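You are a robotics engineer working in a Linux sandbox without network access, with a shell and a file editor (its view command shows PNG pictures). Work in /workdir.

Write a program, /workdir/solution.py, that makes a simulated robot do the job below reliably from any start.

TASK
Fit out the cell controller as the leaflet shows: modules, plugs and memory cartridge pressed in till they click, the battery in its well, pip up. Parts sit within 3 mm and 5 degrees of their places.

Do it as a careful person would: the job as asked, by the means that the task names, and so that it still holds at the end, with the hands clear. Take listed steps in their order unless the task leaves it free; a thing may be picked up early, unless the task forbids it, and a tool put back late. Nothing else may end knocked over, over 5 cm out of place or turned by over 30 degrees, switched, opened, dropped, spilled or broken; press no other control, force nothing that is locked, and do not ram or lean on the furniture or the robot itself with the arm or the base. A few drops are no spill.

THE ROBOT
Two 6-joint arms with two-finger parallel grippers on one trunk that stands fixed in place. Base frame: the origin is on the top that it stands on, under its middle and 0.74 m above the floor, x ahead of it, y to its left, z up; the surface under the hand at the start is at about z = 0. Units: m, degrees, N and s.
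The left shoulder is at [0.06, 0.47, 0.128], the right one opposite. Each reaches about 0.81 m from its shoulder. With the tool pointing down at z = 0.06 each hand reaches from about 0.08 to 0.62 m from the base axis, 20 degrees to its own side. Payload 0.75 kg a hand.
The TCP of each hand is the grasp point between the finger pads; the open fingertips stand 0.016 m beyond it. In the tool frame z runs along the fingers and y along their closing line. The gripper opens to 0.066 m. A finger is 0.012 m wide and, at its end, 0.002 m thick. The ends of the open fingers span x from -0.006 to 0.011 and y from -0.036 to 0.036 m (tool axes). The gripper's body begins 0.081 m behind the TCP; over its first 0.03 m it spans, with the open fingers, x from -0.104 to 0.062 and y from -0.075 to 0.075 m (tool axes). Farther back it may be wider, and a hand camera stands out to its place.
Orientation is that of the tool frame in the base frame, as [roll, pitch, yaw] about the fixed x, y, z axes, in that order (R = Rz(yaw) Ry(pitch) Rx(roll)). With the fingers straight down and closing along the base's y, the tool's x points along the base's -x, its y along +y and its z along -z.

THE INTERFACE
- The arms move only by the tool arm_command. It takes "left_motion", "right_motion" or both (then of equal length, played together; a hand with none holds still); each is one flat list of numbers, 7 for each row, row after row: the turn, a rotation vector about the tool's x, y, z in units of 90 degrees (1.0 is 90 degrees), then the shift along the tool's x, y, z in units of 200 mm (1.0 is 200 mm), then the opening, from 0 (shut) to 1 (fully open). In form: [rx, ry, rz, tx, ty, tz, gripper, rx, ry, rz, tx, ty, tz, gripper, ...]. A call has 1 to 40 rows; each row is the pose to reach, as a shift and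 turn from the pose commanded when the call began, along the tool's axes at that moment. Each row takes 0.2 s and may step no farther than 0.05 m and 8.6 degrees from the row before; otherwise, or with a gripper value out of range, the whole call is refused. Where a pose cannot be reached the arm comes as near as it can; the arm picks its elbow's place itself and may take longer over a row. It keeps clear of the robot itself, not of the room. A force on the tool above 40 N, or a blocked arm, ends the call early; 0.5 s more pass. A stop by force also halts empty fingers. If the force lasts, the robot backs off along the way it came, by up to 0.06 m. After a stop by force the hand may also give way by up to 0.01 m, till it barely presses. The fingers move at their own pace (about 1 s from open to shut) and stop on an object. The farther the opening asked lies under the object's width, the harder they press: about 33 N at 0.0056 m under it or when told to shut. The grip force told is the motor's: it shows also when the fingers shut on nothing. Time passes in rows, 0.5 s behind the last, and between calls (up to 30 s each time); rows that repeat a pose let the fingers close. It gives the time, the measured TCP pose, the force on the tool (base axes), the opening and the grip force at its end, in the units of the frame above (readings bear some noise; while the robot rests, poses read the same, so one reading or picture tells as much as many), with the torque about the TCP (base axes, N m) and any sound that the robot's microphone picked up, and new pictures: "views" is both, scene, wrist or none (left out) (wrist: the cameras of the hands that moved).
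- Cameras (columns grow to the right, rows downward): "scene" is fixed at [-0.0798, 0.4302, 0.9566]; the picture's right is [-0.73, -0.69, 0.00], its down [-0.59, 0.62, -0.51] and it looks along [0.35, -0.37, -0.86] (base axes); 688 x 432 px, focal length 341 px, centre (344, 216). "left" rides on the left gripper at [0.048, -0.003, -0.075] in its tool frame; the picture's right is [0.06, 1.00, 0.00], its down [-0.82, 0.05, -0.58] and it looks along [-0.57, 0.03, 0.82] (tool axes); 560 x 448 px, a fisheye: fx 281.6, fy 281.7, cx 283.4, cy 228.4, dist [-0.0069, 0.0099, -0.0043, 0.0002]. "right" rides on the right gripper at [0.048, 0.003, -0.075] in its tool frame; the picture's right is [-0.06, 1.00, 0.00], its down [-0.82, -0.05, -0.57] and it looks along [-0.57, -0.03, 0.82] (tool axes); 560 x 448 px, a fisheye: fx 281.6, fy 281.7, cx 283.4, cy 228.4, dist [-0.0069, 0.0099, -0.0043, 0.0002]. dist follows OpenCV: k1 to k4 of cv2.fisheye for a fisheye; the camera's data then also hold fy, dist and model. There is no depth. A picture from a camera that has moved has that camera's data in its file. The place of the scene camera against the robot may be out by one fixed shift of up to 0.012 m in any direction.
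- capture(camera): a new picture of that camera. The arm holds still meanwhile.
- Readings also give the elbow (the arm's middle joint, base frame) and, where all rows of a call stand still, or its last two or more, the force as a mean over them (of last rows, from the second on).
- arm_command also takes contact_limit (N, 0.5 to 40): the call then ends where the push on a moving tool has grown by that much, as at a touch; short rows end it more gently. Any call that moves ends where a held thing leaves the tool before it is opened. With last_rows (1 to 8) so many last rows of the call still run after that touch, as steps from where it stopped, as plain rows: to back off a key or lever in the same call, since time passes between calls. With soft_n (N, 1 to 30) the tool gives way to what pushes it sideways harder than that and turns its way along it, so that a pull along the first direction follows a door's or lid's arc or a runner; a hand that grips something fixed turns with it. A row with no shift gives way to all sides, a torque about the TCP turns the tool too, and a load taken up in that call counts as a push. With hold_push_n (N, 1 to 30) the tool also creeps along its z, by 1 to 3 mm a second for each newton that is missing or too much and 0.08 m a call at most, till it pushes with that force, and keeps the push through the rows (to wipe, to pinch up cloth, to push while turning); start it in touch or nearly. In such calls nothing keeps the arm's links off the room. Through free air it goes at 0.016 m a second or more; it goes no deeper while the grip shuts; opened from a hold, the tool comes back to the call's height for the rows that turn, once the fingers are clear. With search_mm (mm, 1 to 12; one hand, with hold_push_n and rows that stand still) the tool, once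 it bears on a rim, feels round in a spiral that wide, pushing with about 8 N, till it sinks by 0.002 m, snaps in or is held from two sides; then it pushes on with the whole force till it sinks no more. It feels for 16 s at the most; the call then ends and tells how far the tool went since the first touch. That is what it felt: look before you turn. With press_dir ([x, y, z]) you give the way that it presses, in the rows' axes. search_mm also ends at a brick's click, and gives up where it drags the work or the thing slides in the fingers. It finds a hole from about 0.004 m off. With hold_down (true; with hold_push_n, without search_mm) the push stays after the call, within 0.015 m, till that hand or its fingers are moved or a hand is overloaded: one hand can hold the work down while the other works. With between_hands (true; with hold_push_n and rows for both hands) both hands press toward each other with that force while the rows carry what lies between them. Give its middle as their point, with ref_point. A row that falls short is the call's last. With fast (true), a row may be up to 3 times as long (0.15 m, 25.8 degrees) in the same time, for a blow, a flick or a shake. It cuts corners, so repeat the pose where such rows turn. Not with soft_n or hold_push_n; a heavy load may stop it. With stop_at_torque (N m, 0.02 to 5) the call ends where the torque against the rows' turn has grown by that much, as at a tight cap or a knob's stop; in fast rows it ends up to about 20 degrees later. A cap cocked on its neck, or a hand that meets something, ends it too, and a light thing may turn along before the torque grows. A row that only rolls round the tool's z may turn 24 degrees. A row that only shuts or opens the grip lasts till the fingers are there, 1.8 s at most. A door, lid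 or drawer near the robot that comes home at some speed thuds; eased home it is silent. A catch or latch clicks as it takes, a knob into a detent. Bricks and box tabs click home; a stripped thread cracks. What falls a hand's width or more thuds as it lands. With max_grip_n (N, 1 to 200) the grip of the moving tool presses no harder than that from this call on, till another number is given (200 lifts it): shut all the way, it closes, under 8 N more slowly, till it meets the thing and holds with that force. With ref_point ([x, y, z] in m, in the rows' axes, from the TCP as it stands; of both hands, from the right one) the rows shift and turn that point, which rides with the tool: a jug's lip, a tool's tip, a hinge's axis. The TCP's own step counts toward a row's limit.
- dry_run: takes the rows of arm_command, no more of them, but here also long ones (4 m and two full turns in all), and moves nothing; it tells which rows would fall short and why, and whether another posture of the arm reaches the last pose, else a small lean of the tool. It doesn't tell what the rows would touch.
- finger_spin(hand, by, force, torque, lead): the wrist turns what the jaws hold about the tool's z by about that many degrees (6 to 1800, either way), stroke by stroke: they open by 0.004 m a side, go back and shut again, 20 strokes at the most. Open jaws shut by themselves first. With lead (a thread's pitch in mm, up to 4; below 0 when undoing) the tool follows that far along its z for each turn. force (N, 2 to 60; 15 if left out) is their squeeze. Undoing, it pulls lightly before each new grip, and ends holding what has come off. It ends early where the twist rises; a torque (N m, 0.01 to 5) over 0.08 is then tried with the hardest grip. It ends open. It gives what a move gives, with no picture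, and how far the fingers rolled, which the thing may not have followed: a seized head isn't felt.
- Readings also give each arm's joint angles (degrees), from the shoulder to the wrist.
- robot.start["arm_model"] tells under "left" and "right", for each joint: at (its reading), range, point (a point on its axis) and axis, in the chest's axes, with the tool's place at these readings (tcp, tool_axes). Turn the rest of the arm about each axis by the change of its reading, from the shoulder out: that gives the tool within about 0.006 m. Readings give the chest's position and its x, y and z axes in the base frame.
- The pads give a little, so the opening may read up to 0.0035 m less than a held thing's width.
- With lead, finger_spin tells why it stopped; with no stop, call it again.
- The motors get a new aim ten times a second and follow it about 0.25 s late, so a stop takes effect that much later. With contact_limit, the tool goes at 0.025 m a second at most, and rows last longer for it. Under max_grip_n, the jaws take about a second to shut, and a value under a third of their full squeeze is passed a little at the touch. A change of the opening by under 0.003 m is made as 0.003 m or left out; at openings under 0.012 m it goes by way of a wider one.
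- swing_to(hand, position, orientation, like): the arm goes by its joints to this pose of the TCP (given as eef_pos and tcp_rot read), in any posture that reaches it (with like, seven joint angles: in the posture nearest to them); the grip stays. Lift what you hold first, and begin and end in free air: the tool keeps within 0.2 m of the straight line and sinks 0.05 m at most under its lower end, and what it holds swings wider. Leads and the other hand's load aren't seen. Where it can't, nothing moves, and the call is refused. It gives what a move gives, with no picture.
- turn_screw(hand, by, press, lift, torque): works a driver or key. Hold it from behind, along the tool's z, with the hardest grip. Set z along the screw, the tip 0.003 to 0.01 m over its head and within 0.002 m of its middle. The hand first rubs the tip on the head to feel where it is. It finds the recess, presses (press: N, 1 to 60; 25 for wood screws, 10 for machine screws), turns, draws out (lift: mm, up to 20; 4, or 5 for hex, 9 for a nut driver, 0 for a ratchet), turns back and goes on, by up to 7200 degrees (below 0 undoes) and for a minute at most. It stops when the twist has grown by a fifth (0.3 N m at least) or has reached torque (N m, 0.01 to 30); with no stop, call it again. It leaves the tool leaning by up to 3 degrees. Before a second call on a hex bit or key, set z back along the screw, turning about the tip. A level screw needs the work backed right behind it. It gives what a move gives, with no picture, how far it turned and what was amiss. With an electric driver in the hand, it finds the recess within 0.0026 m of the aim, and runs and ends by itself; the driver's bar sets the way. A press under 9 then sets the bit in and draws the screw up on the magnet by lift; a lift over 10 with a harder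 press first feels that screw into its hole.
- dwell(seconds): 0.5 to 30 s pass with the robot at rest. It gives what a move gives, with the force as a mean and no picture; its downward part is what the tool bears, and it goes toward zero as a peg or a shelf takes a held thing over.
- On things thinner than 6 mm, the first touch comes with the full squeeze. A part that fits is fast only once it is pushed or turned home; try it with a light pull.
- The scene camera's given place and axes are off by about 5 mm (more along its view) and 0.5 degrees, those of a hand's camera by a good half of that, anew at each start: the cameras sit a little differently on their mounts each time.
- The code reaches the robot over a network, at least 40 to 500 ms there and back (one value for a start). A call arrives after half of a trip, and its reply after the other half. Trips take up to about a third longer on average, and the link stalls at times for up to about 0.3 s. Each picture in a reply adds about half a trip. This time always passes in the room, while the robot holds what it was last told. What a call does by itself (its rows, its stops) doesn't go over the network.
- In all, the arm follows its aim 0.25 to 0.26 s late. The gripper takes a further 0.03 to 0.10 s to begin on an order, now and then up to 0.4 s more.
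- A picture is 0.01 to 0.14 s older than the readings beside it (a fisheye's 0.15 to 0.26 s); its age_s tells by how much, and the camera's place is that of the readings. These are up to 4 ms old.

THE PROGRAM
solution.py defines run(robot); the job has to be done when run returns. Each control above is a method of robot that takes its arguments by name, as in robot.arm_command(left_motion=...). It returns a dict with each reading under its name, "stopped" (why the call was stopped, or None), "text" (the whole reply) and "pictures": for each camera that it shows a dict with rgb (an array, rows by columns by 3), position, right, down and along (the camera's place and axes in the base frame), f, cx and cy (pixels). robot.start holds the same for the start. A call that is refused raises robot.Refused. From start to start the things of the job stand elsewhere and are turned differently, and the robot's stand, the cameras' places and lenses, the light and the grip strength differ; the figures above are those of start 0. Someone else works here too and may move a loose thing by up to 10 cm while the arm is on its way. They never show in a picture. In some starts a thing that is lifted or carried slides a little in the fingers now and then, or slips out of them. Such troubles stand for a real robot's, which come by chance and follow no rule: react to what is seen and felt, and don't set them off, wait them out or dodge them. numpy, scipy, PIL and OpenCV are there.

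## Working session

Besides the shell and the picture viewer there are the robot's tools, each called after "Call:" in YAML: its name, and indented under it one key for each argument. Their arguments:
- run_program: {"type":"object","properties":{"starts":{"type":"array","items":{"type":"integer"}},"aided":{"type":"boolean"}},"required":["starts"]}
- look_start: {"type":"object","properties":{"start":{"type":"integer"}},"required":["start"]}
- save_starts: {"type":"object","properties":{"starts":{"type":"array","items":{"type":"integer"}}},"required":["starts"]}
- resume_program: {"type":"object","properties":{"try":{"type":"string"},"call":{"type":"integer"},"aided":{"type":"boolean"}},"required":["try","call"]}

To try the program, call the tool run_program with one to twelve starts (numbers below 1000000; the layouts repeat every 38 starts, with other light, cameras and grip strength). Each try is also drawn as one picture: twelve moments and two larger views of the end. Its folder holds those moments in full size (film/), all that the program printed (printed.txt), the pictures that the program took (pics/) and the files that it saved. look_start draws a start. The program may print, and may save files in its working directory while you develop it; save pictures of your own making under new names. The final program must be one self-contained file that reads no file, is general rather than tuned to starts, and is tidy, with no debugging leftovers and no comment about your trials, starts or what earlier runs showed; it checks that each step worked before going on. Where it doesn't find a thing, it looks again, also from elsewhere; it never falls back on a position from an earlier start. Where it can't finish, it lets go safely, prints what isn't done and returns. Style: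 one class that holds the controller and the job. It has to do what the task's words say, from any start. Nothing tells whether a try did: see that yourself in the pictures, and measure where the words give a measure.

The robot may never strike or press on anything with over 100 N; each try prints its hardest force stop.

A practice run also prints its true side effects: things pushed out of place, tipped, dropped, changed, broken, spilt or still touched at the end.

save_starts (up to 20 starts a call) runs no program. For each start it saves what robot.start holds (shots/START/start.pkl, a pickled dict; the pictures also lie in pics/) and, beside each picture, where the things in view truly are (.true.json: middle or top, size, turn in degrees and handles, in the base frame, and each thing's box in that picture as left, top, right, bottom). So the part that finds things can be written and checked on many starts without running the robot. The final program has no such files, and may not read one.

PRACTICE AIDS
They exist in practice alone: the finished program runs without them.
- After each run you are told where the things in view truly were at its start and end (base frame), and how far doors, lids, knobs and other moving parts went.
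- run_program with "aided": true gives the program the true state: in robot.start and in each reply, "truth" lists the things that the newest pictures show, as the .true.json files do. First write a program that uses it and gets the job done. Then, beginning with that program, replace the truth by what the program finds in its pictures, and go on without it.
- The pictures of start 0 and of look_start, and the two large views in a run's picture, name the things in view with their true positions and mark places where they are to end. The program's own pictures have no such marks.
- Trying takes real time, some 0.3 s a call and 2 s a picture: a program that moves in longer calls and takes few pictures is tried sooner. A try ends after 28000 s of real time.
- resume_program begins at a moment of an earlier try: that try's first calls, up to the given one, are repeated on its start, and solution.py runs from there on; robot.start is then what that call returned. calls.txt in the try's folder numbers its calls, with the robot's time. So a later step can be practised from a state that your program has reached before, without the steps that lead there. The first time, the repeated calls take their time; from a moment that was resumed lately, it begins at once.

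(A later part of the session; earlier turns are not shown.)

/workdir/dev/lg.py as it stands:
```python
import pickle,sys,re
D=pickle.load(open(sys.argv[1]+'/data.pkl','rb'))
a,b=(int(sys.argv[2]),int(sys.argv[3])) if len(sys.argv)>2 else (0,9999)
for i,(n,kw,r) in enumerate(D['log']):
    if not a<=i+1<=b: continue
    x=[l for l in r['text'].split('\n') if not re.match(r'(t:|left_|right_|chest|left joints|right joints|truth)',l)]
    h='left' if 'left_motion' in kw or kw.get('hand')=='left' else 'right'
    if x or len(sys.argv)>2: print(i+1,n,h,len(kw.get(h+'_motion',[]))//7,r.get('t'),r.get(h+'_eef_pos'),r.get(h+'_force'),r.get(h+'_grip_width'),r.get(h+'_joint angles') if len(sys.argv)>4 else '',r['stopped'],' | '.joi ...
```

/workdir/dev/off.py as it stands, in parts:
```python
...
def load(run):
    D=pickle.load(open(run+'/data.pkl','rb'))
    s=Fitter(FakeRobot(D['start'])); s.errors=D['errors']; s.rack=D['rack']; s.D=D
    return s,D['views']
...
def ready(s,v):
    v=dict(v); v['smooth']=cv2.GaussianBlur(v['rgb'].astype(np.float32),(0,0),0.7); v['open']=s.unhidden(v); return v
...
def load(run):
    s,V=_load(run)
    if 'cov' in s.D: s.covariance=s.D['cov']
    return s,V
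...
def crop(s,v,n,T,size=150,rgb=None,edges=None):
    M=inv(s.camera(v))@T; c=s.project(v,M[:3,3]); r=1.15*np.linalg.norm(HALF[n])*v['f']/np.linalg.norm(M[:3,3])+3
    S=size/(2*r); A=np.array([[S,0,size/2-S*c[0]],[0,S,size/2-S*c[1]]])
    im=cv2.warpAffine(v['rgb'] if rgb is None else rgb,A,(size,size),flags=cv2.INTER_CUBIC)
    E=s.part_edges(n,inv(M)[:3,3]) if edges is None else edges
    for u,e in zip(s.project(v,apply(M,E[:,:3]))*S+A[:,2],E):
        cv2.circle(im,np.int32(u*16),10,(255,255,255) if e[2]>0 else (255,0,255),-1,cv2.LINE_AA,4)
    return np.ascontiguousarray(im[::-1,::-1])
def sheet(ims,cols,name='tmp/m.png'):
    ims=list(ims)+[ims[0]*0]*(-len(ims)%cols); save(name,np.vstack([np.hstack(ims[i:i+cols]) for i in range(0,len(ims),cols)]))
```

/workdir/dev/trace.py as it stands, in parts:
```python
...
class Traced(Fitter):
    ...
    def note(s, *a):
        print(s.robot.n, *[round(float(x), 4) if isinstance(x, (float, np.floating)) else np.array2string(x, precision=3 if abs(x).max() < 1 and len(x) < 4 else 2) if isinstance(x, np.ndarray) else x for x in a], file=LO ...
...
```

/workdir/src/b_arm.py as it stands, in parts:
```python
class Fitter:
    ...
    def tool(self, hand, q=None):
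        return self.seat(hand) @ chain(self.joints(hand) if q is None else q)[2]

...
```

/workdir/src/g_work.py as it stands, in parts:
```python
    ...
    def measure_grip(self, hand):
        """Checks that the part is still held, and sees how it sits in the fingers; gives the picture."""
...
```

```bash
cd /workdir && python3 dev/lg.py runs/015_start8 525 530 | cut -c1-520; python3 dev/lg.py runs/015_start35 425 428 | cut -c1-520;  python3 dev/lg.py runs/015_start1 695 697 | cut -c1-520
```

```text
525 dry_run left 40 None None None None  None left hand would fall short: row 33, 34, 35, 36, 37, 38, 39, 40 (row 33: the arm would meet the robot's body; short by 0.006 m and 12.0 degrees; no clear posture reaches the last pose from here; it does with the tool turned by [5.0, -11.0, 9.0] degrees about the base axes)
526 dry_run left 40 None None None None  None left hand would fall short: row 33, 34, 35, 36, 37, 38, 39, 40 (row 33: the arm would meet the robot's body; short by 0.006 m and 12.0 degrees; no clear posture reaches the last pose from here; it does with the tool turned by [5.0, -11.0, 9.0] degrees about the base axes)
527 dry_run left 40 None None None None  None left hand would fall short: row 33, 34, 35, 36, 37, 38, 39, 40 (row 33: the arm would meet the robot's body; short by 0.006 m and 12.0 degrees; no clear posture reaches the last pose from here; it does with the tool turned by [5.0, -11.0, 9.0] degrees about the base axes)
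528 dry_run left 40 None None None None  None left hand would fall short: row 33, 34, 35, 36, 37, 38, 39, 40 (row 33: the arm would meet the robot's body; short by 0.006 m and 12.0 degrees; no clear posture reaches the last pose from here; it does with the tool turned by [5.0, -11.0, 9.0] degrees about the base axes)
529 dry_run left 40 None None None None  None left hand would fall short: row 33, 34, 35, 36, 37, 38, 39, 40 (row 33: the arm would meet the robot's body; short by 0.006 m and 12.0 degrees; no clear posture reaches the last pose from here; it does with the tool turned by [5.0, -11.0, 9.0] degrees about the base axes)
530 dry_run left 40 None None None None  None left hand would fall short: row 33, 34, 35, 36, 37, 38, 39, 40 (row 33: the arm would meet the robot's body; short by 0.006 m and 12.0 degrees; no clear posture reaches the last pose from here; it does with the tool turned by [5.0, -11.0, 9.0] degrees about the base axes)
425 dry_run left 40 None None None None  None left hand would fall short: row 30, 31, 32, 33, 34, 35, 36, 37, 38, 39, 40 (row 30: the arm would meet the robot's body; short by 0.002 m and 5.0 degrees; no clear posture reaches the last pose from here; it does with the tool turned by [21.0, -14.0, 17.0] degrees about the base axes)
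426 dry_run left 40 None None None None  None left hand would fall short: row 30, 31, 32, 33, 34, 35, 36, 37, 38, 39, 40 (row 30: the arm would meet the robot's body; short by 0.002 m and 5.0 degrees; no clear posture reaches the last pose from here; it does with the tool turned by [21.0, -14.0, 17.0] degrees about the base axes)
427 dry_run left 40 None None None None  None left hand would fall short: row 30, 31, 32, 33, 34, 35, 36, 37, 38, 39, 40 (row 30: the arm would meet the robot's body; short by 0.002 m and 5.0 degrees; no clear posture reaches the last pose from here; it does with the tool turned by [21.0, -14.0, 17.0] degrees about the base axes)
428 dry_run left 40 None None None None  None left hand would fall short: row 30, 31, 32, 33, 34, 35, 36, 37, 38, 39, 40 (row 30: the arm would meet the robot's body; short by 0.002 m and 5.0 degrees; no clear posture reaches the last pose from here; it does with the tool turned by [21.0, -14.0, 17.0] degrees about the base axes)
695 dry_run right 40 None None None None  None right hand would fall short: row 26, 27, 28, 29, 30, 31, 32, 33, 34, 35, 36, 37, 38, 39, 40 (row 26: the arm would meet the robot's body; short by 0.004 m and 2.0 degrees; no clear posture reaches the last pose from here; it does with the tool turned by [-12.0, -4.0, 8.0] degrees about the base axes)
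696 dry_run right 40 None None None None  None right hand would fall short: row 26, 27, 28, 29, 30, 31, 32, 33, 34, 35, 36, 37, 38, 39, 40 (row 26: the arm would meet the robot's body; short by 0.004 m and 2.0 degrees; no clear posture reaches the last pose from here; it does with the tool turned by [-12.0, -4.0, 8.0] degrees about the base axes)
697 dry_run right 40 None None None None  None right hand would fall short: row 26, 27, 28, 29, 30, 31, 32, 33, 34, 35, 36, 37, 38, 39, 40 (row 26: the arm would meet the robot's body; short by 0.004 m and 2.0 degrees; no clear posture reaches the last pose from here; it does with the tool turned by [-12.0, -4.0, 8.0] degrees about the base axes)
```

```bash
cd /workdir && for r in runs/015_*; do ls -l --time-style=full-iso $r | awk '{print $7,$5,$9}' | tr '\n' ';' ; echo; ls $r/pics | wc -l; done; grep -E "^(13[0-9]|14[0-9]|15[0-9]|16[0-9]) " runs/015_start1/log.txt | cut -c1-150 | grep -vE "push|seat|miss"
```

```text
  ;00:00:00.000000000 16264 calls.txt;23:39:16.951817657 78436851 data.pkl;23:39:36.699816770 4096 film;00:00:00.000000000 1465266 film.png;23:39:16.811817663 38128 log.txt;23:38:39.739542084 20480 pics;23:39:16.811817663 86 printed.txt;23:14:34.753411130 86825 solution.py;
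472
  ;00:00:00.000000000 9644 calls.txt;23:29:19.311844496 59955630 data.pkl;23:29:35.779843757 4096 film;00:00:00.000000000 1418384 film.png;23:29:19.127844505 14895 log.txt;23:28:37.277531496 16384 pics;23:29:19.127844505 240 printed.txt;23:14:36.355551840 86825 solution.py;
330
  ;00:00:00.000000000 18965 calls.txt;23:42:16.459809595 92600787 data.pkl;23:42:38.471808607 4096 film;00:00:00.000000000 1488320 film.png;23:42:16.275809604 43874 log.txt;23:40:59.525964696 20480 pics;23:42:16.275809604 105 printed.txt;23:14:36.245952300 86825 solution.py;
564
  ;00:00:00.000000000 12125 calls.txt;23:32:35.735835675 64012537 data.pkl;23:32:51.851834951 4096 film;00:00:00.000000000 1566807 film.png;23:32:35.631835680 28896 log.txt;23:31:54.517003016 20480 pics;23:32:35.631835680 163 printed.txt;23:14:36.027229631 86825 solution.py;
384
130 inspect 1.58 12.8 input module err [ 6.3 -6.2  0. ] tilt 90/90 
132 PLAN input module left tilt 35 [0.29  0.246] [0.177 0.103 0.029] 1 False
133 hover 0.72 0.82 input module err [ 6.4 -5.9  0. ] tilt 90/90 
134 down [ 0.5  -0.55 -0.06  0.03 -0.03  0.24]
135 shut 0.051 0.052
136 grip 0.89 0.83 [2.6 0.2 7.5] err [ 5.8 -5.4 -0.5] tilt 90/90
137 grip 0.74 0.67 [2.3 0.2 8.2] err [ 2.5 -3.7 -0.4] tilt 1/1
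138 set [-2.39  0.56  0.01 -0.28 -0.06  0.01] [-1.0, 1.0, 8.4]
143 PLAN input module right tilt 0 [0.177 0.102] [ 0.294 -0.078  0.041] 1 True
144 hover 0.50 0.72 input module err [ 4.9 -3.3  0. ] tilt 0/0 
144 lettering 1.15
145 hover 0.41 0.56 input module err [ 4.3 -2.   0. ] tilt 0/0 
145 TROUBLE input module it does not lie as it did
148 inspect 1.43 6.6 input module err [ 3.6 -3.7 -0. ] tilt 0/0 
151 PLAN input module right tilt 0 [0.178 0.103] [ 0.294 -0.078  0.041] 1 True
152 hover 0.50 0.66 input module err [ 4.5 -3.2 -0. ] tilt 0/0 
152 lettering -1.32
152 TROUBLE input module it faces the other way
154 PLAN input module right tilt -20 [0.178 0.104] [ 0.196 -0.02   0.029] 1 False
155 hover 0.65 0.79 input module err [ 3.2 -2.8 -0. ] tilt 0/0 
155 lettering 1.41
156 down [ 0.2   0.41 -0.64  0.07 -0.01  0.13]
157 shut 0.0251 0.026
158 grip 0.80 0.72 [0.2 0.3 4.8] err [ 2.6 -2.1 -0.1] tilt 1/0
159 grip 0.74 0.67 [0.3 0.3 4.7] err [ 1.1 -2.2  0.1] tilt 0/0
160 set [-1.41 -0.66 -2.09  0.07 -0.2   0.06] [-0.4, 0.6, 10.4]
164 PLAN input module right tilt 0 [ 0.196 -0.02 ] [ 0.294 -0.078  0.041] 1 True
165 hover 0.59 0.75 input module err [-0.  -3.3  0. ] tilt 0/0 
165 lettering 0.64
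166 down [-1.3   0.31 -0.68  0.07  0.17  0.11]
167 shut 0.0512 0.052
168 grip 0.71 0.63 [ 3.   0.2 18.8] err [-0.1 -3.5 -1.7] tilt 0/0
169 grip 0.68 0.62 [ 2.9  0.2 18.9] err [-0.9 -5.1 -1. ] tilt 0/0
```

```bash
cd /workdir && grep -hE "lettering" runs/015_*/log.txt | awk '{printf "%s ",$3}'; echo; grep -hE "hover" runs/015_*/log.txt | awk '{k=$5" "$6; a[k]=a[k]" "$3"/"$4} END{for(k in a) print k, a[k]}' | sort; grep -hE "sunk|DONE|sits|after" runs/015_start1/log.txt runs/015_start5/log.txt | cut -c1-100 | awk '/DONE/{print; next}{printf "%s | ",$0}' | cut -c1-330
```

```text
0.97 1.41 1.15 -1.32 1.41 0.64 1.96 1.06 0.65 0.96 1.61 0.97 0.53 1.21 2.23 0.89 1.17 1.04 1.03 -1.06 1.02 1.81 1.02 0.79 0.77 
analogue module  0.84/0.90 0.73/0.85 0.68/0.79 0.75/0.81 0.66/0.78 0.51/0.80 0.74/0.81 0.50/0.76
backup battery  0.90/0.55 0.89/0.72 0.76/0.53 0.86/0.65
blue terminal  0.88/0.80 0.92/0.79 0.91/0.76 0.91/0.84 0.88/0.86 0.87/0.75 0.73/0.66 0.91/0.82 0.88/0.70 0.74/0.69
input module  0.72/0.82 0.50/0.72 0.41/0.56 0.50/0.66 0.65/0.79 0.59/0.75 0.34/0.60 0.39/0.60 0.37/0.62 0.39/0.65 0.28/0.58 0.46/0.64 0.86/0.84 0.45/0.74 0.30/0.65 0.12/0.64 0.24/0.65 0.25/0.68 0.57/0.73 0.23/0.71 0.34/0.69
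memory cartridge  0.86/0.78 0.83/0.75 0.86/0.75 0.91/0.79 0.82/0.79 0.73/0.68 0.80/0.75
orange supply  0.85/0.77 0.88/0.73 0.67/0.80 0.80/0.70 0.81/0.67 0.84/0.66 0.85/0.62 0.83/0.64 0.82/0.68 0.84/0.47 0.76/0.81 0.75/0.44
output module  0.64/0.81 0.69/0.78 0.69/0.82 0.58/0.75 0.75/0.73 0.79/0.80 0.59/0.80 0.69/0.72
power module  0.97/0.89 0.87/0.75 0.93/0.86 0.79/0.70 0.89/0.72 0.87/0.82 0.88/0.81 0.90/0.86 0.71/0.58 0.88/0.82 0.96/0.88 0.92/0.69
processor module  0.93/0.81 0.77/0.63 0.36/0.36 0.91/0.78 0.70/0.62 0.51/0.58 0.44/0.58 0.60/0.61 0.91/0.86 0.92/0.88 0.65/0.66
red terminal  0.87/0.76 0.66/0.63 0.79/0.69
safety module  0.82/0.84 0.85/0.80 0.61/0.71 0.54/0.77 0.84/0.84 0.28/0.62 0.39/0.63 0.73/0.67 0.59/0.65 0.60/0.65
76 sunk 2.2 [2.1, -3.5, 5.5] | 87 after [-0.173  0.213 -0.182] | 89 sits 0.68 [ 0.184  0.109 -0.138] match 0.41 | 89 DONE power module err [ 1.  -5.   0.2] tilt 0/0 t=209
115 sunk 2.7 [2.5, -7.0, 11.3] | 126 after [-0.426  0.083 -0.167] | 128 sits 0.63 [-0.46   0.007  0.116] match 0.16 | 128 DONE processor module err [ 0.1 -5.   0.2] tilt 0/1 t=292
174 sunk 2.7 [-0.7, -1.2, 9.5] | 185 after [ 0.062 -0.394 -0.386] | 187 sits 0.73 [-0.084  0.032 -0.127] match 0.12 | 187 DONE input module err [-0.6 -5.   0.2] tilt 0/0 t=438
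213 sunk 2.4 [1.3, 1.3, 8.4] | 223 after [-0.759  0.271  0.649] | 225 sits 0.70 [-0.277  0.135 -0.003] match 0.23 | 225 DONE output module err [-1.2 -5.   0.2] tilt 0/0 t=522
262 sunk 2.6 [-0.6, -0.3, 9.8] | 273 after [-0.838  0.133  0.616] | 275 sits 0.73 [-0.376  0.148 -0.549] match 0.25 | 275 DONE analogue module err [-1.7 -6.   0.2] tilt 0/0 t=641
315 sunk 2.4 [-0.1, -1.9, 9.0] | 324 after [-1.39  1.    0.13] | 326 sits 0.70 [ 0.109 -0.117 -0.228] match 0.24 | 326 DONE safety module err [-2.3 -5.   0.2] tilt 0/0 t=754
352 sunk 3.4 [0.1, 1.7, 3.1] | 354 after [-1.75  1.72  6.07] | 356 sits 0.60 [ 0.284  0.786 -0.134] match 0.37 | 357 sits 0.59 [ 0.211  0.831 -0.159] match 0.38 | 357 DONE backup battery err [ 0.2 -6.7 -5. ] tilt 0/0 t=836
404 sunk 2.2 [1.6, -4.4, 10.5] | 415 after [-0.541  0.225 -0.974] | 417 sits 0.65 [-0.176 -0.109 -0.68 ] match 0.44 | 417 DONE orange supply plug err [ 1.  -4.8  0.2] tilt 0/0 t=972
447 sunk 1.1 [1.2, -2.9, 9.7] | 458 sunk 2.7 [5.7, -10.7, 10.2] | 470 after [-0.97 -0.47 -1.89] | 472 sits 0.90 [0.06 0.02 1.57] match 0.11 | 472 DONE memory cartridge err [ 0.6 -6.4  0.2] tilt 0/1 t=1090
548 sunk 1.5 [0.7, -0.5, 7.7] | 556 sunk 1.1 [0.6, 0.3, 10.2] | 561 sunk 2.2 [2.5, 3.8, 11.5] | 573 after [-0.733 -0.163  0.028] | 575 sits 0.63 [ 0.054  0.185 -0.372] match 0.25 | 575 DONE blue terminal plug err [-0.7 -4.9  0.2] tilt 0/0 t=1321
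615 sunk 2.2 [1.9, 3.8, 11.7] | 627 after [-0.162  0.523 -0.274] | 629 sits 0.61 [-0.338 -0.088 -0.756] match 0.22 | 629 DONE red terminal plug err [-1.3 -4.9  0.2] tilt 0/0 t=1456
114 sunk 2.2 [1.5, -0.6, 4.4] | 124 after [0.98  0.801 0.451] | 126 sits 0.59 [ 0.015 -0.023 -0.838] match 0.17 | 126 DONE power module err [-2.1  0.6  0.2] tilt 0/0 t=301
156 sunk 2.4 [-0.1, 0.0, 7.0] | 167 after [ 1.05 -0.44 -0.84] | 169 sits 0.47 [ 0.54 -0.28 -2.17] match 0.15 | 169 DONE processor module err [-1.9  0.6  0.2] tilt 0/0 t=393
232 sunk 2.2 [1.1, -1.4, 5.8] | 242 after [-0.3   0.78  2.27] | 244 sits 0.50 [-2.01 -0.59  1.59] match 0.09 | 244 DONE input module err [-1.8  0.6 -0.8] tilt 0/2 t=548
271 sunk 1.4 [0.2, 0.9, 5.8] | 276 sunk 2.4 [0.4, -0.3, 6.8] | 286 after [-0.111  0.462  0.998] | 288 sits 0.72 [-0.159  0.128 -0.436] match 0.22 | 288 DONE output module err [-1.6  1.6  0.2] tilt 0/0 t=657
313 sunk 1.0 [0.2, 0.7, 5.4] | 324 sunk 2.1 [0.7, 0.6, 6.1] | 334 after [ 0.443  0.919 -0.262] | 336 sits 0.74 [-0.426  0.103 -0.609] match 0.22 | 336 DONE analogue module err [-1.5  1.6  0.2] tilt 0/0 t=765
374 sunk 2.1 [0.7, 1.1, 8.5] | 384 after [-0.824  0.866  0.793] | 386 sits 0.66 [-0.286  0.098 -0.315] match 0.23 | 386 DONE safety module err [-1.4  1.6  0.2] tilt 0/0 t=872
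405 sunk -3.2 [-0.6, 4.1, 18.5] | 415 sunk -1.9 [-0.6, 1.4, 18.5] | 423 sunk -3.1 [-0.7, 3.9, 18.5] | 425 after [-3.68 -2.03 13.83] | 437 sunk 5.8 [1.2, -3.2, 3.4] | 439 after [-0.38  0.14 -1.44] | 441 sits 0.51 [-1.93 -0.3   0.5 ] match 0.32 | 442 sits 0.54 [-1.98 -0.1   0.29] match 0.32 | 442 DONE backup battery err [-0.6  5.7
527 sunk 1.8 [-0.6, -0.5, 10.2] | 536 sunk 1.9 [-0.2, 1.4, 10.2] | 543 sunk 2.0 [-1.0, 2.8, 10.7] | 552 after [0.91 0.12 1.46] | 554 sits 0.44 [-0.38 -0.52 -1.44] match 0.44 | 554 DONE orange supply plug err [-2.1  1.5 -0.8] tilt 0/3 t=1262
598 sunk 2.3 [0.5, 4.1, 12.3] | 609 after [ 0.103  0.44  -0.782] | 611 sits 0.76 [-1.83  0.1   1.95] match 0.16 | 611 DONE memory cartridge err [-1.7  0.   0.2] tilt 0/1 t=1384
650 sunk -1.2 [0.5, 1.2, 13.5] | 657 sunk -0.6 [1.3, 2.5, 11.7] | 666 sunk 2.1 [1.3, 4.1, 7.5] | 677 after [-0.509 -0.41  -0.929] | 679 sits 0.64 [-0.316  0.227 -0.134] match 0.24 | 679 DONE blue terminal plug err [-1.9  1.6  0.2] tilt 0/1 t=1542
```

```bash
cd /workdir && for r in 1 5; do grep -hE "miss|sunk|DONE" runs/015_start$r/log.txt | sed -E 's/\] \[.*//; s/err.*//; s/^[0-9]+ miss \[//' | python3 -c "
import sys
o=''
for l in sys.stdin:
    w=l.split()
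    if 'DONE' in l: print(' '.join(w[2:4])[:8],o); o=''
    elif 'sunk' in l: o+=' S%s;'%w[2]
    else: o+=' (%.1f,%.1f)'%(float(w[0]),float(w[1]))
"; done; sed -n '/^39[0-9] /,/^442 DONE/p' runs/015_start5/log.txt | grep -E "grip|hover|after|shut|down" | cut -c1-110
```

```text
power mo  (-0.4,-0.5) (0.1,0.6) (0.2,1.3) (0.5,0.2) (0.4,-1.0) (-0.1,0.2) S2.2;
processo  (1.1,0.8) (-0.2,0.7) (-0.2,-0.8) (0.1,1.8) (0.5,-0.2) (0.1,-0.2) S2.7;
input mo  (-0.2,-0.0) (-0.2,-2.2) (-0.9,0.3) (0.2,0.1) S2.7;
output m  (-0.6,-0.1) (0.7,-1.9) (-0.2,1.0) (-0.8,-0.2) (0.4,-0.8) (0.5,0.4) S2.4;
analogue  (-0.5,0.6) (0.6,-1.1) (-0.2,0.4) (-1.3,-0.2) (0.9,-0.1) (0.1,-0.4) S2.6;
safety m  (-1.9,-0.7) (0.3,-0.0) (0.3,-1.2) (-0.6,0.4) (-0.8,0.8) (0.8,-0.2) (0.5,-0.5) S2.4;
backup b  (-2.2,1.4) (-0.6,-0.8) (0.3,-0.9) (-0.1,0.4) S3.4;
orange s  (1.6,0.5) (1.2,0.2) (0.3,0.8) (-0.6,0.2) (-0.2,-0.7) (0.4,-0.3) S2.2;
memory c  (0.5,-1.6) (1.3,0.8) (0.6,-0.2) (0.8,-0.5) (0.9,-0.2) (-0.8,-0.6) (-1.1,0.5) (-0.4,0.5) S1.1; (1.3,0.9) (-0.1,0.6) (1.9,-0.2) (-0.4,0.8) (0.2,1.1) (0.3,-0.8) (-1.1,-0.7) (-0.0,0.6) S2.7;
blue ter  (0.7,-1.2) (-0.8,-0.8) (0.2,0.7) (-0.5,-1.6) (-0.1,0.3) S1.5; (-0.3,-0.4) (-0.9,-0.7) (0.4,0.1) (-0.6,-0.1) (0.1,-0.9) (-0.1,0.4) S1.1; (-0.6,0.3) (0.0,-1.1) (-0.3,-0.0) S2.2;
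red term  (0.1,-2.3) (-1.6,-0.1) (0.5,-1.3) (0.3,0.7) (-0.1,0.1) S2.2;
power mo  (-2.3,-1.2) (0.1,0.5) (-0.7,1.3) (-0.2,0.2) S2.2;
processo  (-2.7,-1.1) (-0.4,3.2) (-0.9,0.5) (-1.8,-2.9) (2.2,-0.3) (0.7,1.9) (0.1,-1.9) (-1.9,0.5) S2.4;
input mo  (-2.3,-0.8) (0.9,2.4) (-0.5,0.3) (-0.6,-1.8) (0.4,-3.0) (-0.4,1.2) (-0.3,1.5) (-0.3,-0.6) S2.2;
output m  (-1.4,1.4) (-0.3,-1.3) (-2.2,1.1) (1.9,-0.5) (0.8,0.1) (0.4,0.3) S1.4; (0.4,-0.9) (-0.4,0.1) (-0.2,-0.2) S2.4;
analogue  (-1.0,1.0) (0.3,-0.2) (-1.7,-0.7) (-0.0,0.2) S1.0; (0.0,-0.5) (-0.2,-0.7) (0.6,0.3) (-1.3,0.8) (0.1,0.8) (-0.7,-0.6) (-0.6,0.6) (1.4,-1.2) S2.1;
safety m  (-0.0,0.6) (-0.0,-1.5) (-0.1,0.3) S2.1;
backup b  (1.9,1.5) (-0.2,0.4) (-0.9,-0.1) (-0.5,0.0) (-1.0,-0.4) (0.4,-0.5) (1.3,1.2) (-0.0,-0.3) S-3.2; (-0.1,-1.6) (-0.7,0.7) (0.8,0.3) (-1.5,0.6) (-0.6,1.7) (0.3,-1.2) (0.9,-1.8) (-0.1,-0.5) S-1.9; (-0.1,-1.2) (0.4,-0.4) (-0.7,-0.2) (0.6,0.5) (-0.6,1.0) (-0.4,-0.5) S-3.1; (2.0,1.0) (-0.8,-2.9) (0.4,-0.6) (0.0,-4.2) (-0.4,0.1) (-0.3,1.0) (0.0,-1.1) (0.2,0.2) S5.8;
orange s  (2.4,-1.4) (0.9,-1.2) (-1.0,0.2) (0.1,-0.0) S1.8; (0.1,0.6) (0.4,1.0) (-0.7,1.0) (0.5,-2.0) (-0.5,-1.0) (0.1,0.6) (-0.1,-0.1) S1.9; (-0.4,0.5) (1.9,-1.3) (-2.1,0.7) (1.4,0.2) (0.2,-0.3) S2.0;
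memory c  (2.0,2.8) (-0.5,-0.8) (0.3,-0.4) (0.4,0.1) S2.3;
blue ter  (-1.7,3.2) (1.6,0.2) (0.1,0.8) (1.2,-1.0) (-1.4,-0.5) (-0.0,-0.1) S-1.2; (0.4,-0.8) (2.1,0.1) (-0.9,-0.4) (0.5,-1.7) (-0.1,-0.2) S-0.6; (0.1,0.8) (1.2,0.5) (-0.9,0.6) (-0.7,-0.7) (-0.1,0.8) (0.6,-0.8) (0.3,-0.4) S2.1;
392 hover 0.76 0.53 backup battery err [-1.8  2.4 -0.5] tilt 0/0 
393 down [ 0.08  0.53 -0.51 -0.21 -0.03  0.06]
394 shut 0.013 0.014
395 grip 0.54 0.56 SLID [ 0.7  0.1 20.6] err [-2.3  2.5 -2.4] tilt 4/1
396 grip 0.58 0.62 SLID [ 1.6  0.1 19.2] err [-2.2  3.   1.1] tilt 4/4
398 grip 0.73 0.66 [ 1.7  0.  18.9] err [-1.6  2.4  1.1] tilt 1/1
399 grip 0.72 0.64 [ 1.7  0.1 18.9] err [-1.6  2.9  1.1] tilt 0/1
400 grip 0.75 0.68 [ 1.7  0.1 19.1] err [-1.8  2.9  0.8] tilt 0/1
401 grip 0.76 0.65 [ 1.7  0.1 19.1] err [-0.7  2.6  1.5] tilt 1/1
402 grip 0.74 0.69 [ 1.7  0.  19.1] err [-2.2  2.9  0. ] tilt 1/1
403 grip 0.70 0.64 [ 1.7  0.1 19.1] err [-1.7  2.4  1.8] tilt 1/1
404 grip 0.75 0.67 [ 1.6  0.1 19.1] err [-1.4  3.1  0.2] tilt 0/1
406 grip 0.73 0.66 [ 2.   0.1 18.7] err [-1.6  3.7  0.8] tilt 0/1
408 grip 0.70 0.64 [ 2.1  0.1 18.5] err [-1.9  3.4  2. ] tilt 0/1
409 grip 0.72 0.63 [ 2.   0.1 18.7] err [-1.2  3.2  2. ] tilt 0/1
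410 grip 0.64 0.59 [ 2.1  0.1 18.6] err [-1.   3.3  1.4] tilt 0/1
411 grip 0.69 0.68 [ 1.8  0.1 18.8] err [-1.8  1.5  2. ] tilt 0/1
412 grip 0.73 0.65 [ 2.   0.1 18.9] err [-1.3  3.   0.3] tilt 0/0
413 grip 0.74 0.70 [ 2.2  0.1 18.6] err [-2.2  3.6  1.6] tilt 0/1
414 grip 0.71 0.65 [ 2.   0.2 18.9] err [-0.6  2.9  2.4] tilt 0/1
416 grip 0.62 0.62 SLID [ 2.   0.1 19.1] err [-1.8  3.3 -0. ] tilt 2/1
418 grip 0.76 0.70 [ 2.1  0.1 19. ] err [-2.4  3.1  1.1] tilt 0/0
419 grip 0.70 0.63 [ 2.2  0.1 18.8] err [-0.9  3.6  1.5] tilt 0/1
420 grip 0.70 0.61 [ 2.2  0.1 18.8] err [-1.8  3.   1. ] tilt 0/1
421 grip 0.71 0.66 [ 2.2  0.1 18.9] err [-1.8  2.3  0.9] tilt 0/0
422 grip 0.73 0.67 [ 2.1  0.1 19. ] err [-1.5  3.8  0.2] tilt 0/1
425 grip 0.56 0.49 [ 2.8  0.1 18. ] err [-1.3  2.7 -1.3] tilt 2/1
425 after [-3.68 -2.03 13.83]
426 grip 0.50 0.41 [ 3.   0.3 17.9] err [-1.8  2.9 -1.5] tilt 0/2
428 grip 0.50 0.55 SLID [ 3.3  0.1 34. ] err [ -2.2   1.8 -16.3] tilt 15/2
430 grip 0.64 0.62 [ 3.4  0.  33.8] err [ -2.3   6.8 -15.7] tilt 0/18
431 grip 0.60 0.66 SLID [ 1.8  0.1 33.6] err [ -1.5   6.  -16.2] tilt 6/18
433 grip 0.82 0.76 [ 1.7 -0.1 33.2] err [ -1.6   7.1 -15. ] tilt 1/24
434 grip 0.82 0.74 [ 1.7 -0.1 33.5] err [ -2.3   7.  -16.1] tilt 0/24
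435 grip 0.83 0.77 [ 1.8 -0.1 33.3] err [ -1.1   7.4 -15.5] tilt 0/24
436 grip 0.83 0.78 [ 1.5 -0.1 33.6] err [ -1.5   6.4 -15.4] tilt 0/25
439 grip 0.81 0.76 [ 1.9  0.  33.4] err [ -1.1   7.2 -14.7] tilt 0/25
439 after [-0.38  0.14 -1.44]
```

```bash
cd /workdir && cat >> dev/off.py <<'EOF'
def restore(s,v):
    v=dict(v); v['rgb']=cv2.imdecode(v['jpg'],1)
    s.errors=v['errors']; s.rack=v['rack']; s.leaflet=v['leaflet']; s.where=dict(v['where']); s.fitted=list(v['fitted']); s.load=v['load']; s.grip=v['grip']; s.first_grip=v['first_grip']; s.table_colour=dict(v['table']); s.tumbled=set(v['tumbled'])
    h=v['hand']; s.reading[h]=v['reading']; s.lash[h]=np.zeros(6); s.working=h
    s.reply=dict(s.reply); s.reply[h+'_grip_width']=v['width']
    v=ready(s,v); s.picture=lambda hand: v
    return v
def at(V,n): return [v for v in V if v['n']<=n][-1]
Fitter.note=lambda s,*a: print(*a) if getattr(s,'loud',0) else None
Fitter.note_pose=lambda s,tag,n,T: s.note(tag,n,None if T is None else T[:3,3])
Fitter.note_grip=lambda s,h,a,b: setattr(s,'gs',(a,b))
EOF
cat > dev/s1.py <<'EOF'
exec(open('dev/off.py').read())
ims=[]
for r,ns in (('015_start5',(395,398,403,425)),('015_start1',(340,350,354,356))):
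    s,V=load('runs/'+r)
    for n in ns:
        v=restore(s,at(V,n)); name='backup battery'
        if s.load: s.measure_grip(v['hand']); T=s.tool(v['hand'])@s.grip
        else: T=s.where[name]
        ims.append(crop(s,v,name,T,380))
sheet(ims,4)
EOF
python3 dev/s1.py
```

```text
(no output)
```

View /workdir/tmp/m.png

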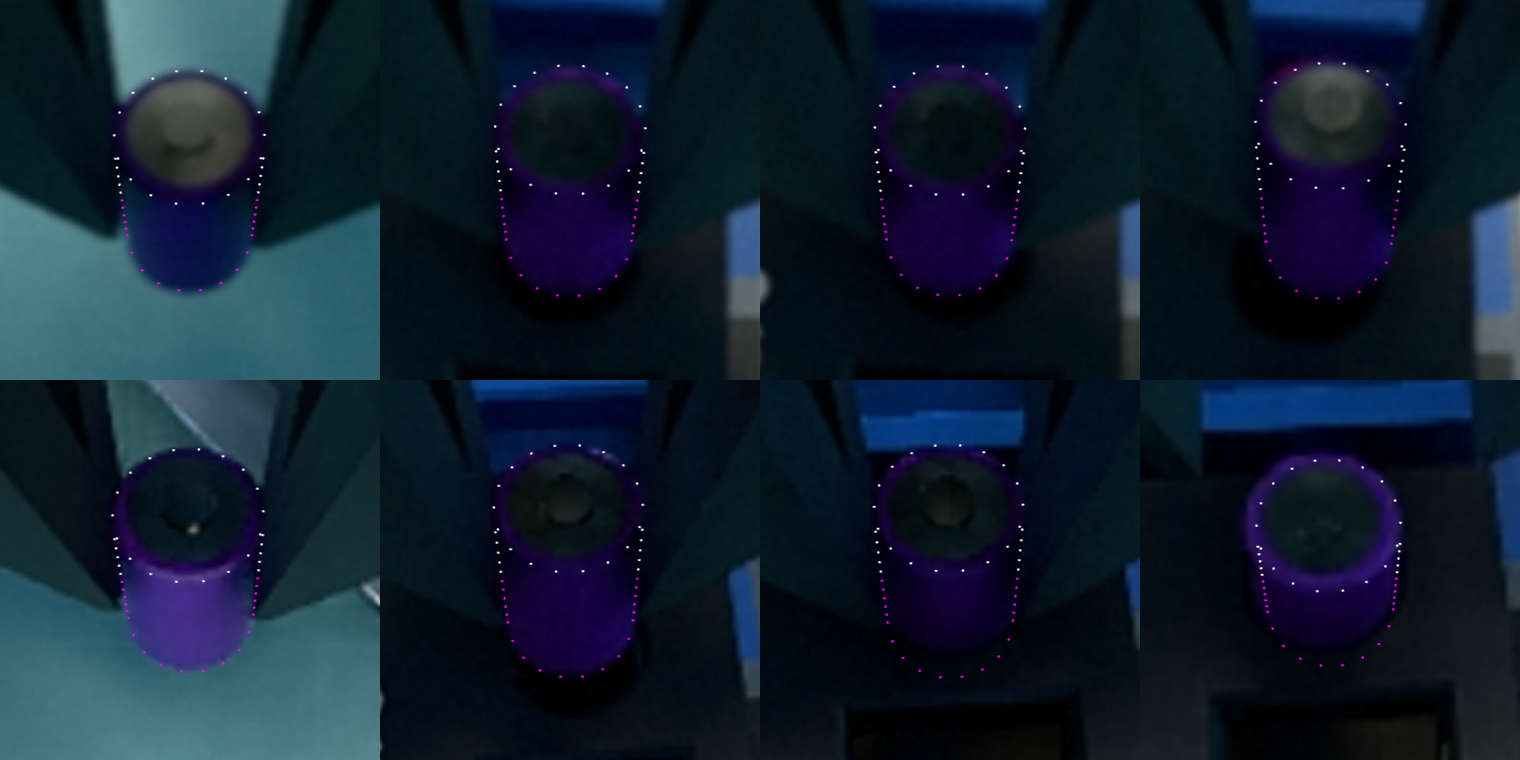

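```bash
cd /workdir && sed -n '/^1[34][0-9] PLAN processor.*True/,/sunk/p' runs/015_start5/log.txt | grep -E "seat|miss" | cut -c1-120; echo;  sed -n '/^39[0-9] PLAN backup/,/sunk/p' runs/015_start5/log.txt | grep -E "seat|miss" | cut -c1-120; echo; sed -n '/^4[23][0-9] PLAN memory.*True/,/sunk/p' runs/015_start1/log.txt | grep -E "seat|miss" | cut -c1-120; grep " rack " runs/015_start5/log.txt | cut -c1-80
```

```text
146 seat 0.52 [-1.09  1.15 -0.98 -0.23 -0.   -0.02]
146 miss [-2.66 -1.1  51.35] [ 0.29  3.15  5.85  0.02 -9.12  0.3 ]
148 seat 0.60 [-0.72  0.85 -0.1  -0.26 -0.06 -0.07]
148 miss [-0.38  3.2  -1.98] [ 0.03 -0.66  0.57 -0.14 -1.34  0.05]
149 seat 0.63 [-0.7   0.57 -0.6  -0.33 -0.09 -0.12]
149 miss [-0.88  0.53 -2.47] [ 0.22  0.17 -0.77 -0.2   0.95  0.48]
150 seat 0.60 [-1.4   0.92 -0.41 -0.14  0.16 -0.25]
150 miss [-1.84 -2.86  1.55] [-0.26  0.36 -0.23  1.09  0.74 -0.79]
151 seat 0.60 [-1.1   0.28 -0.5  -0.3   0.02 -0.11]
151 miss [ 2.25 -0.29  2.47] [-0.22  0.31  0.06 -0.15 -0.03 -0.45]
152 seat 0.57 [-1.75  1.19  0.41 -0.14  0.31 -0.26]
152 miss [ 0.67  1.87 -0.92] [ 0.01 -0.81  1.02 -0.3  -1.6   0.32]
153 seat 0.64 [-0.49  0.61 -0.56 -0.25 -0.03 -0.13]
153 miss [ 0.11 -1.94 -0.44] [ 0.05  0.31 -0.56 -0.    1.16  0.11]
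154 seat 0.62 [-1.18  0.88 -0.77 -0.14 -0.05 -0.14]
154 miss [-1.94  0.45 -0.2 ] [ 0.07 -0.29  0.39  0.33 -0.66 -0.22]

396 seat 0.48 [-0.62 -0.13 -1.21 -0.43  0.08  0.05]
396 miss [ 1.9   1.52 17.79] [ 0.36 -1.66  5.88 -1.26 -8.01  0.46]
398 seat 0.49 [-0.28  0.28 -1.03 -0.43 -0.1  -0.11]
398 miss [-0.206  0.425 -0.475] [ 0.13 -0.37  0.45 -0.23 -0.67  0.81]
399 seat 0.49 [-0.25  0.83 -1.07 -0.27 -0.18  0.01]
399 miss [-0.858 -0.132 -0.391] [ 0.04 -0.1   0.07  0.15 -0.08  0.02]
400 seat 0.49 [-0.17  0.34 -1.16 -0.46 -0.34  0.05]
400 miss [-0.503  0.022 -0.603] [ 0.13 -0.21  0.2  -0.12 -0.25 -0.15]
401 seat 0.48 [-0.11  0.95 -1.07 -0.27 -0.26 -0.13]
401 miss [-0.99 -0.38 -1.04] [ 0.05 -0.   -0.2   0.18  0.34 -0.06]
402 seat 0.50 [-0.55  0.16 -1.99 -0.39 -0.15 -0.11]
402 miss [ 0.42 -0.52  1.48] [-0.05  0.13  0.11  0.01 -0.04  0.09]
403 seat 0.46 [ 0.56  0.64 -0.68 -0.32 -0.15  0.05]
403 miss [ 1.29  1.23 -0.03] [-0.27  0.34 -0.51  0.13  0.4  -0.43]
404 seat 0.49 [-0.56  0.39 -1.57 -0.36 -0.13 -0.07]
404 miss [-0.001 -0.276  0.25 ] [ 0.04 -0.16  0.29 -0.06 -0.31  0.21]

437 seat 0.66 [-0.43  0.31 -1.3  -0.03  0.36 -0.05]
437 miss [ 0.5  -1.62 20.84] [-0.37  2.36 -0.35  0.94  0.32 -0.27]
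439 seat 0.61 [-0.1   0.41  0.37  0.01 -0.31 -0.  ]
439 miss [ 1.31  0.75 -4.54] [ 0.1  -2.39  3.51 -0.62 -3.1   0.44]
441 seat 0.58 [-0.39  0.39  0.2  -0.07  0.2   0.05]
441 miss [ 0.638 -0.183 -0.039] [-0.07  0.29 -0.54  0.04  0.61 -0.25]
442 seat 0.58 [-0.6   0.22 -0.81 -0.04  0.2  -0.05]
442 miss [ 0.791 -0.529 -0.545] [-0.08  0.01 -0.13  0.07  0.34 -0.16]
443 seat 0.59 [-0.25  0.05 -0.85 -0.2   0.08 -0.03]
443 miss [ 0.95 -0.2   1.05] [-0.05  0.07  0.06 -0.08  0.06  0.14]
444 seat 0.59 [-0.24  0.46  0.29 -0.13  0.08  0.01]
444 miss [-0.8  -0.64 -1.24] [ 0.13 -0.05 -0.15 -0.05  0.23  0.11]
445 seat 0.58 [ 0.19  0.28 -0.26 -0.14  0.05  0.07]
445 miss [-1.05  0.46 -0.77] [ 0.11 -0.07 -0.01 -0.07 -0.19 -0.05]
446 seat 0.60 [-0.31  0.32 -0.48 -0.12  0.29 -0.05]
446 miss [-0.372  0.466  0.709] [-0.02  0.42 -0.62  0.08  0.41  0.21]
6 rack 0.59 False
7 rack 0.62 [-1.65 -0.73 -2.49 -0.25 -0.33 -0.15]
9 rack 0.58 [ 1.49 -3.62 -3.37 -0.98  0.68  0.46]
11 rack 0.61 [-1.59  0.97 -1.03  0.54  0.79  0.17]
13 rack 0.57 [-3.24 -1.37 -0.04 -0.21  0.33  0.54]
15 rack 0.51 [-20.58  -5.77  -4.11  -1.59   4.28   1.35]
17 rack 0.50 [-0.28  0.05  0.44  0.08 -0.09  0.07]
19 rack 0.62 [ 0.44 -1.25 -2.39 -0.33 -0.02 -0.26]
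21 rack 0.51 [-1.38 -0.94  1.12  0.05  0.05 -0.12]
23 rack 0.57 [-0.36 -1.    0.16 -0.25  0.06 -0.1 ]
25 rack 0.66 [ 0.68 -1.52 -0.57 -0.47 -0.1  -0.05]
27 rack 0.54 [ 4.56  0.08  2.18  0.23 -0.83 -0.43]
29 rack 0.61 [ 1.14  1.24  1.19  0.34 -0.49 -0.23]
32 rack 0.73 [-3.92  1.59 -2.8   0.84 -2.13  2.2 ]
34 rack 0.78 [ 1.15  1.93 -1.47 -0.03  0.01 -0.49]
36 rack 0.76 [ 2.28 -2.24 -1.61  0.02 -0.31 -0.38]
38 rack 0.68 [ 1.88 -0.9  -0.3  -0.53 -0.35 -0.24]
40 rack 0.77 [ 1.05  2.85  0.85  0.46 -0.07 -0.16]
42 rack 0.70 [ 0.63 -0.11 -0.65 -0.23 -0.21 -0.17]
44 rack 0.73 [ 1.22  0.16 -0.02 -0.08 -0.19 -0.08]
46 rack 0.73 [-2.48  0.42 -0.47  0.03  0.27  0.03]
```

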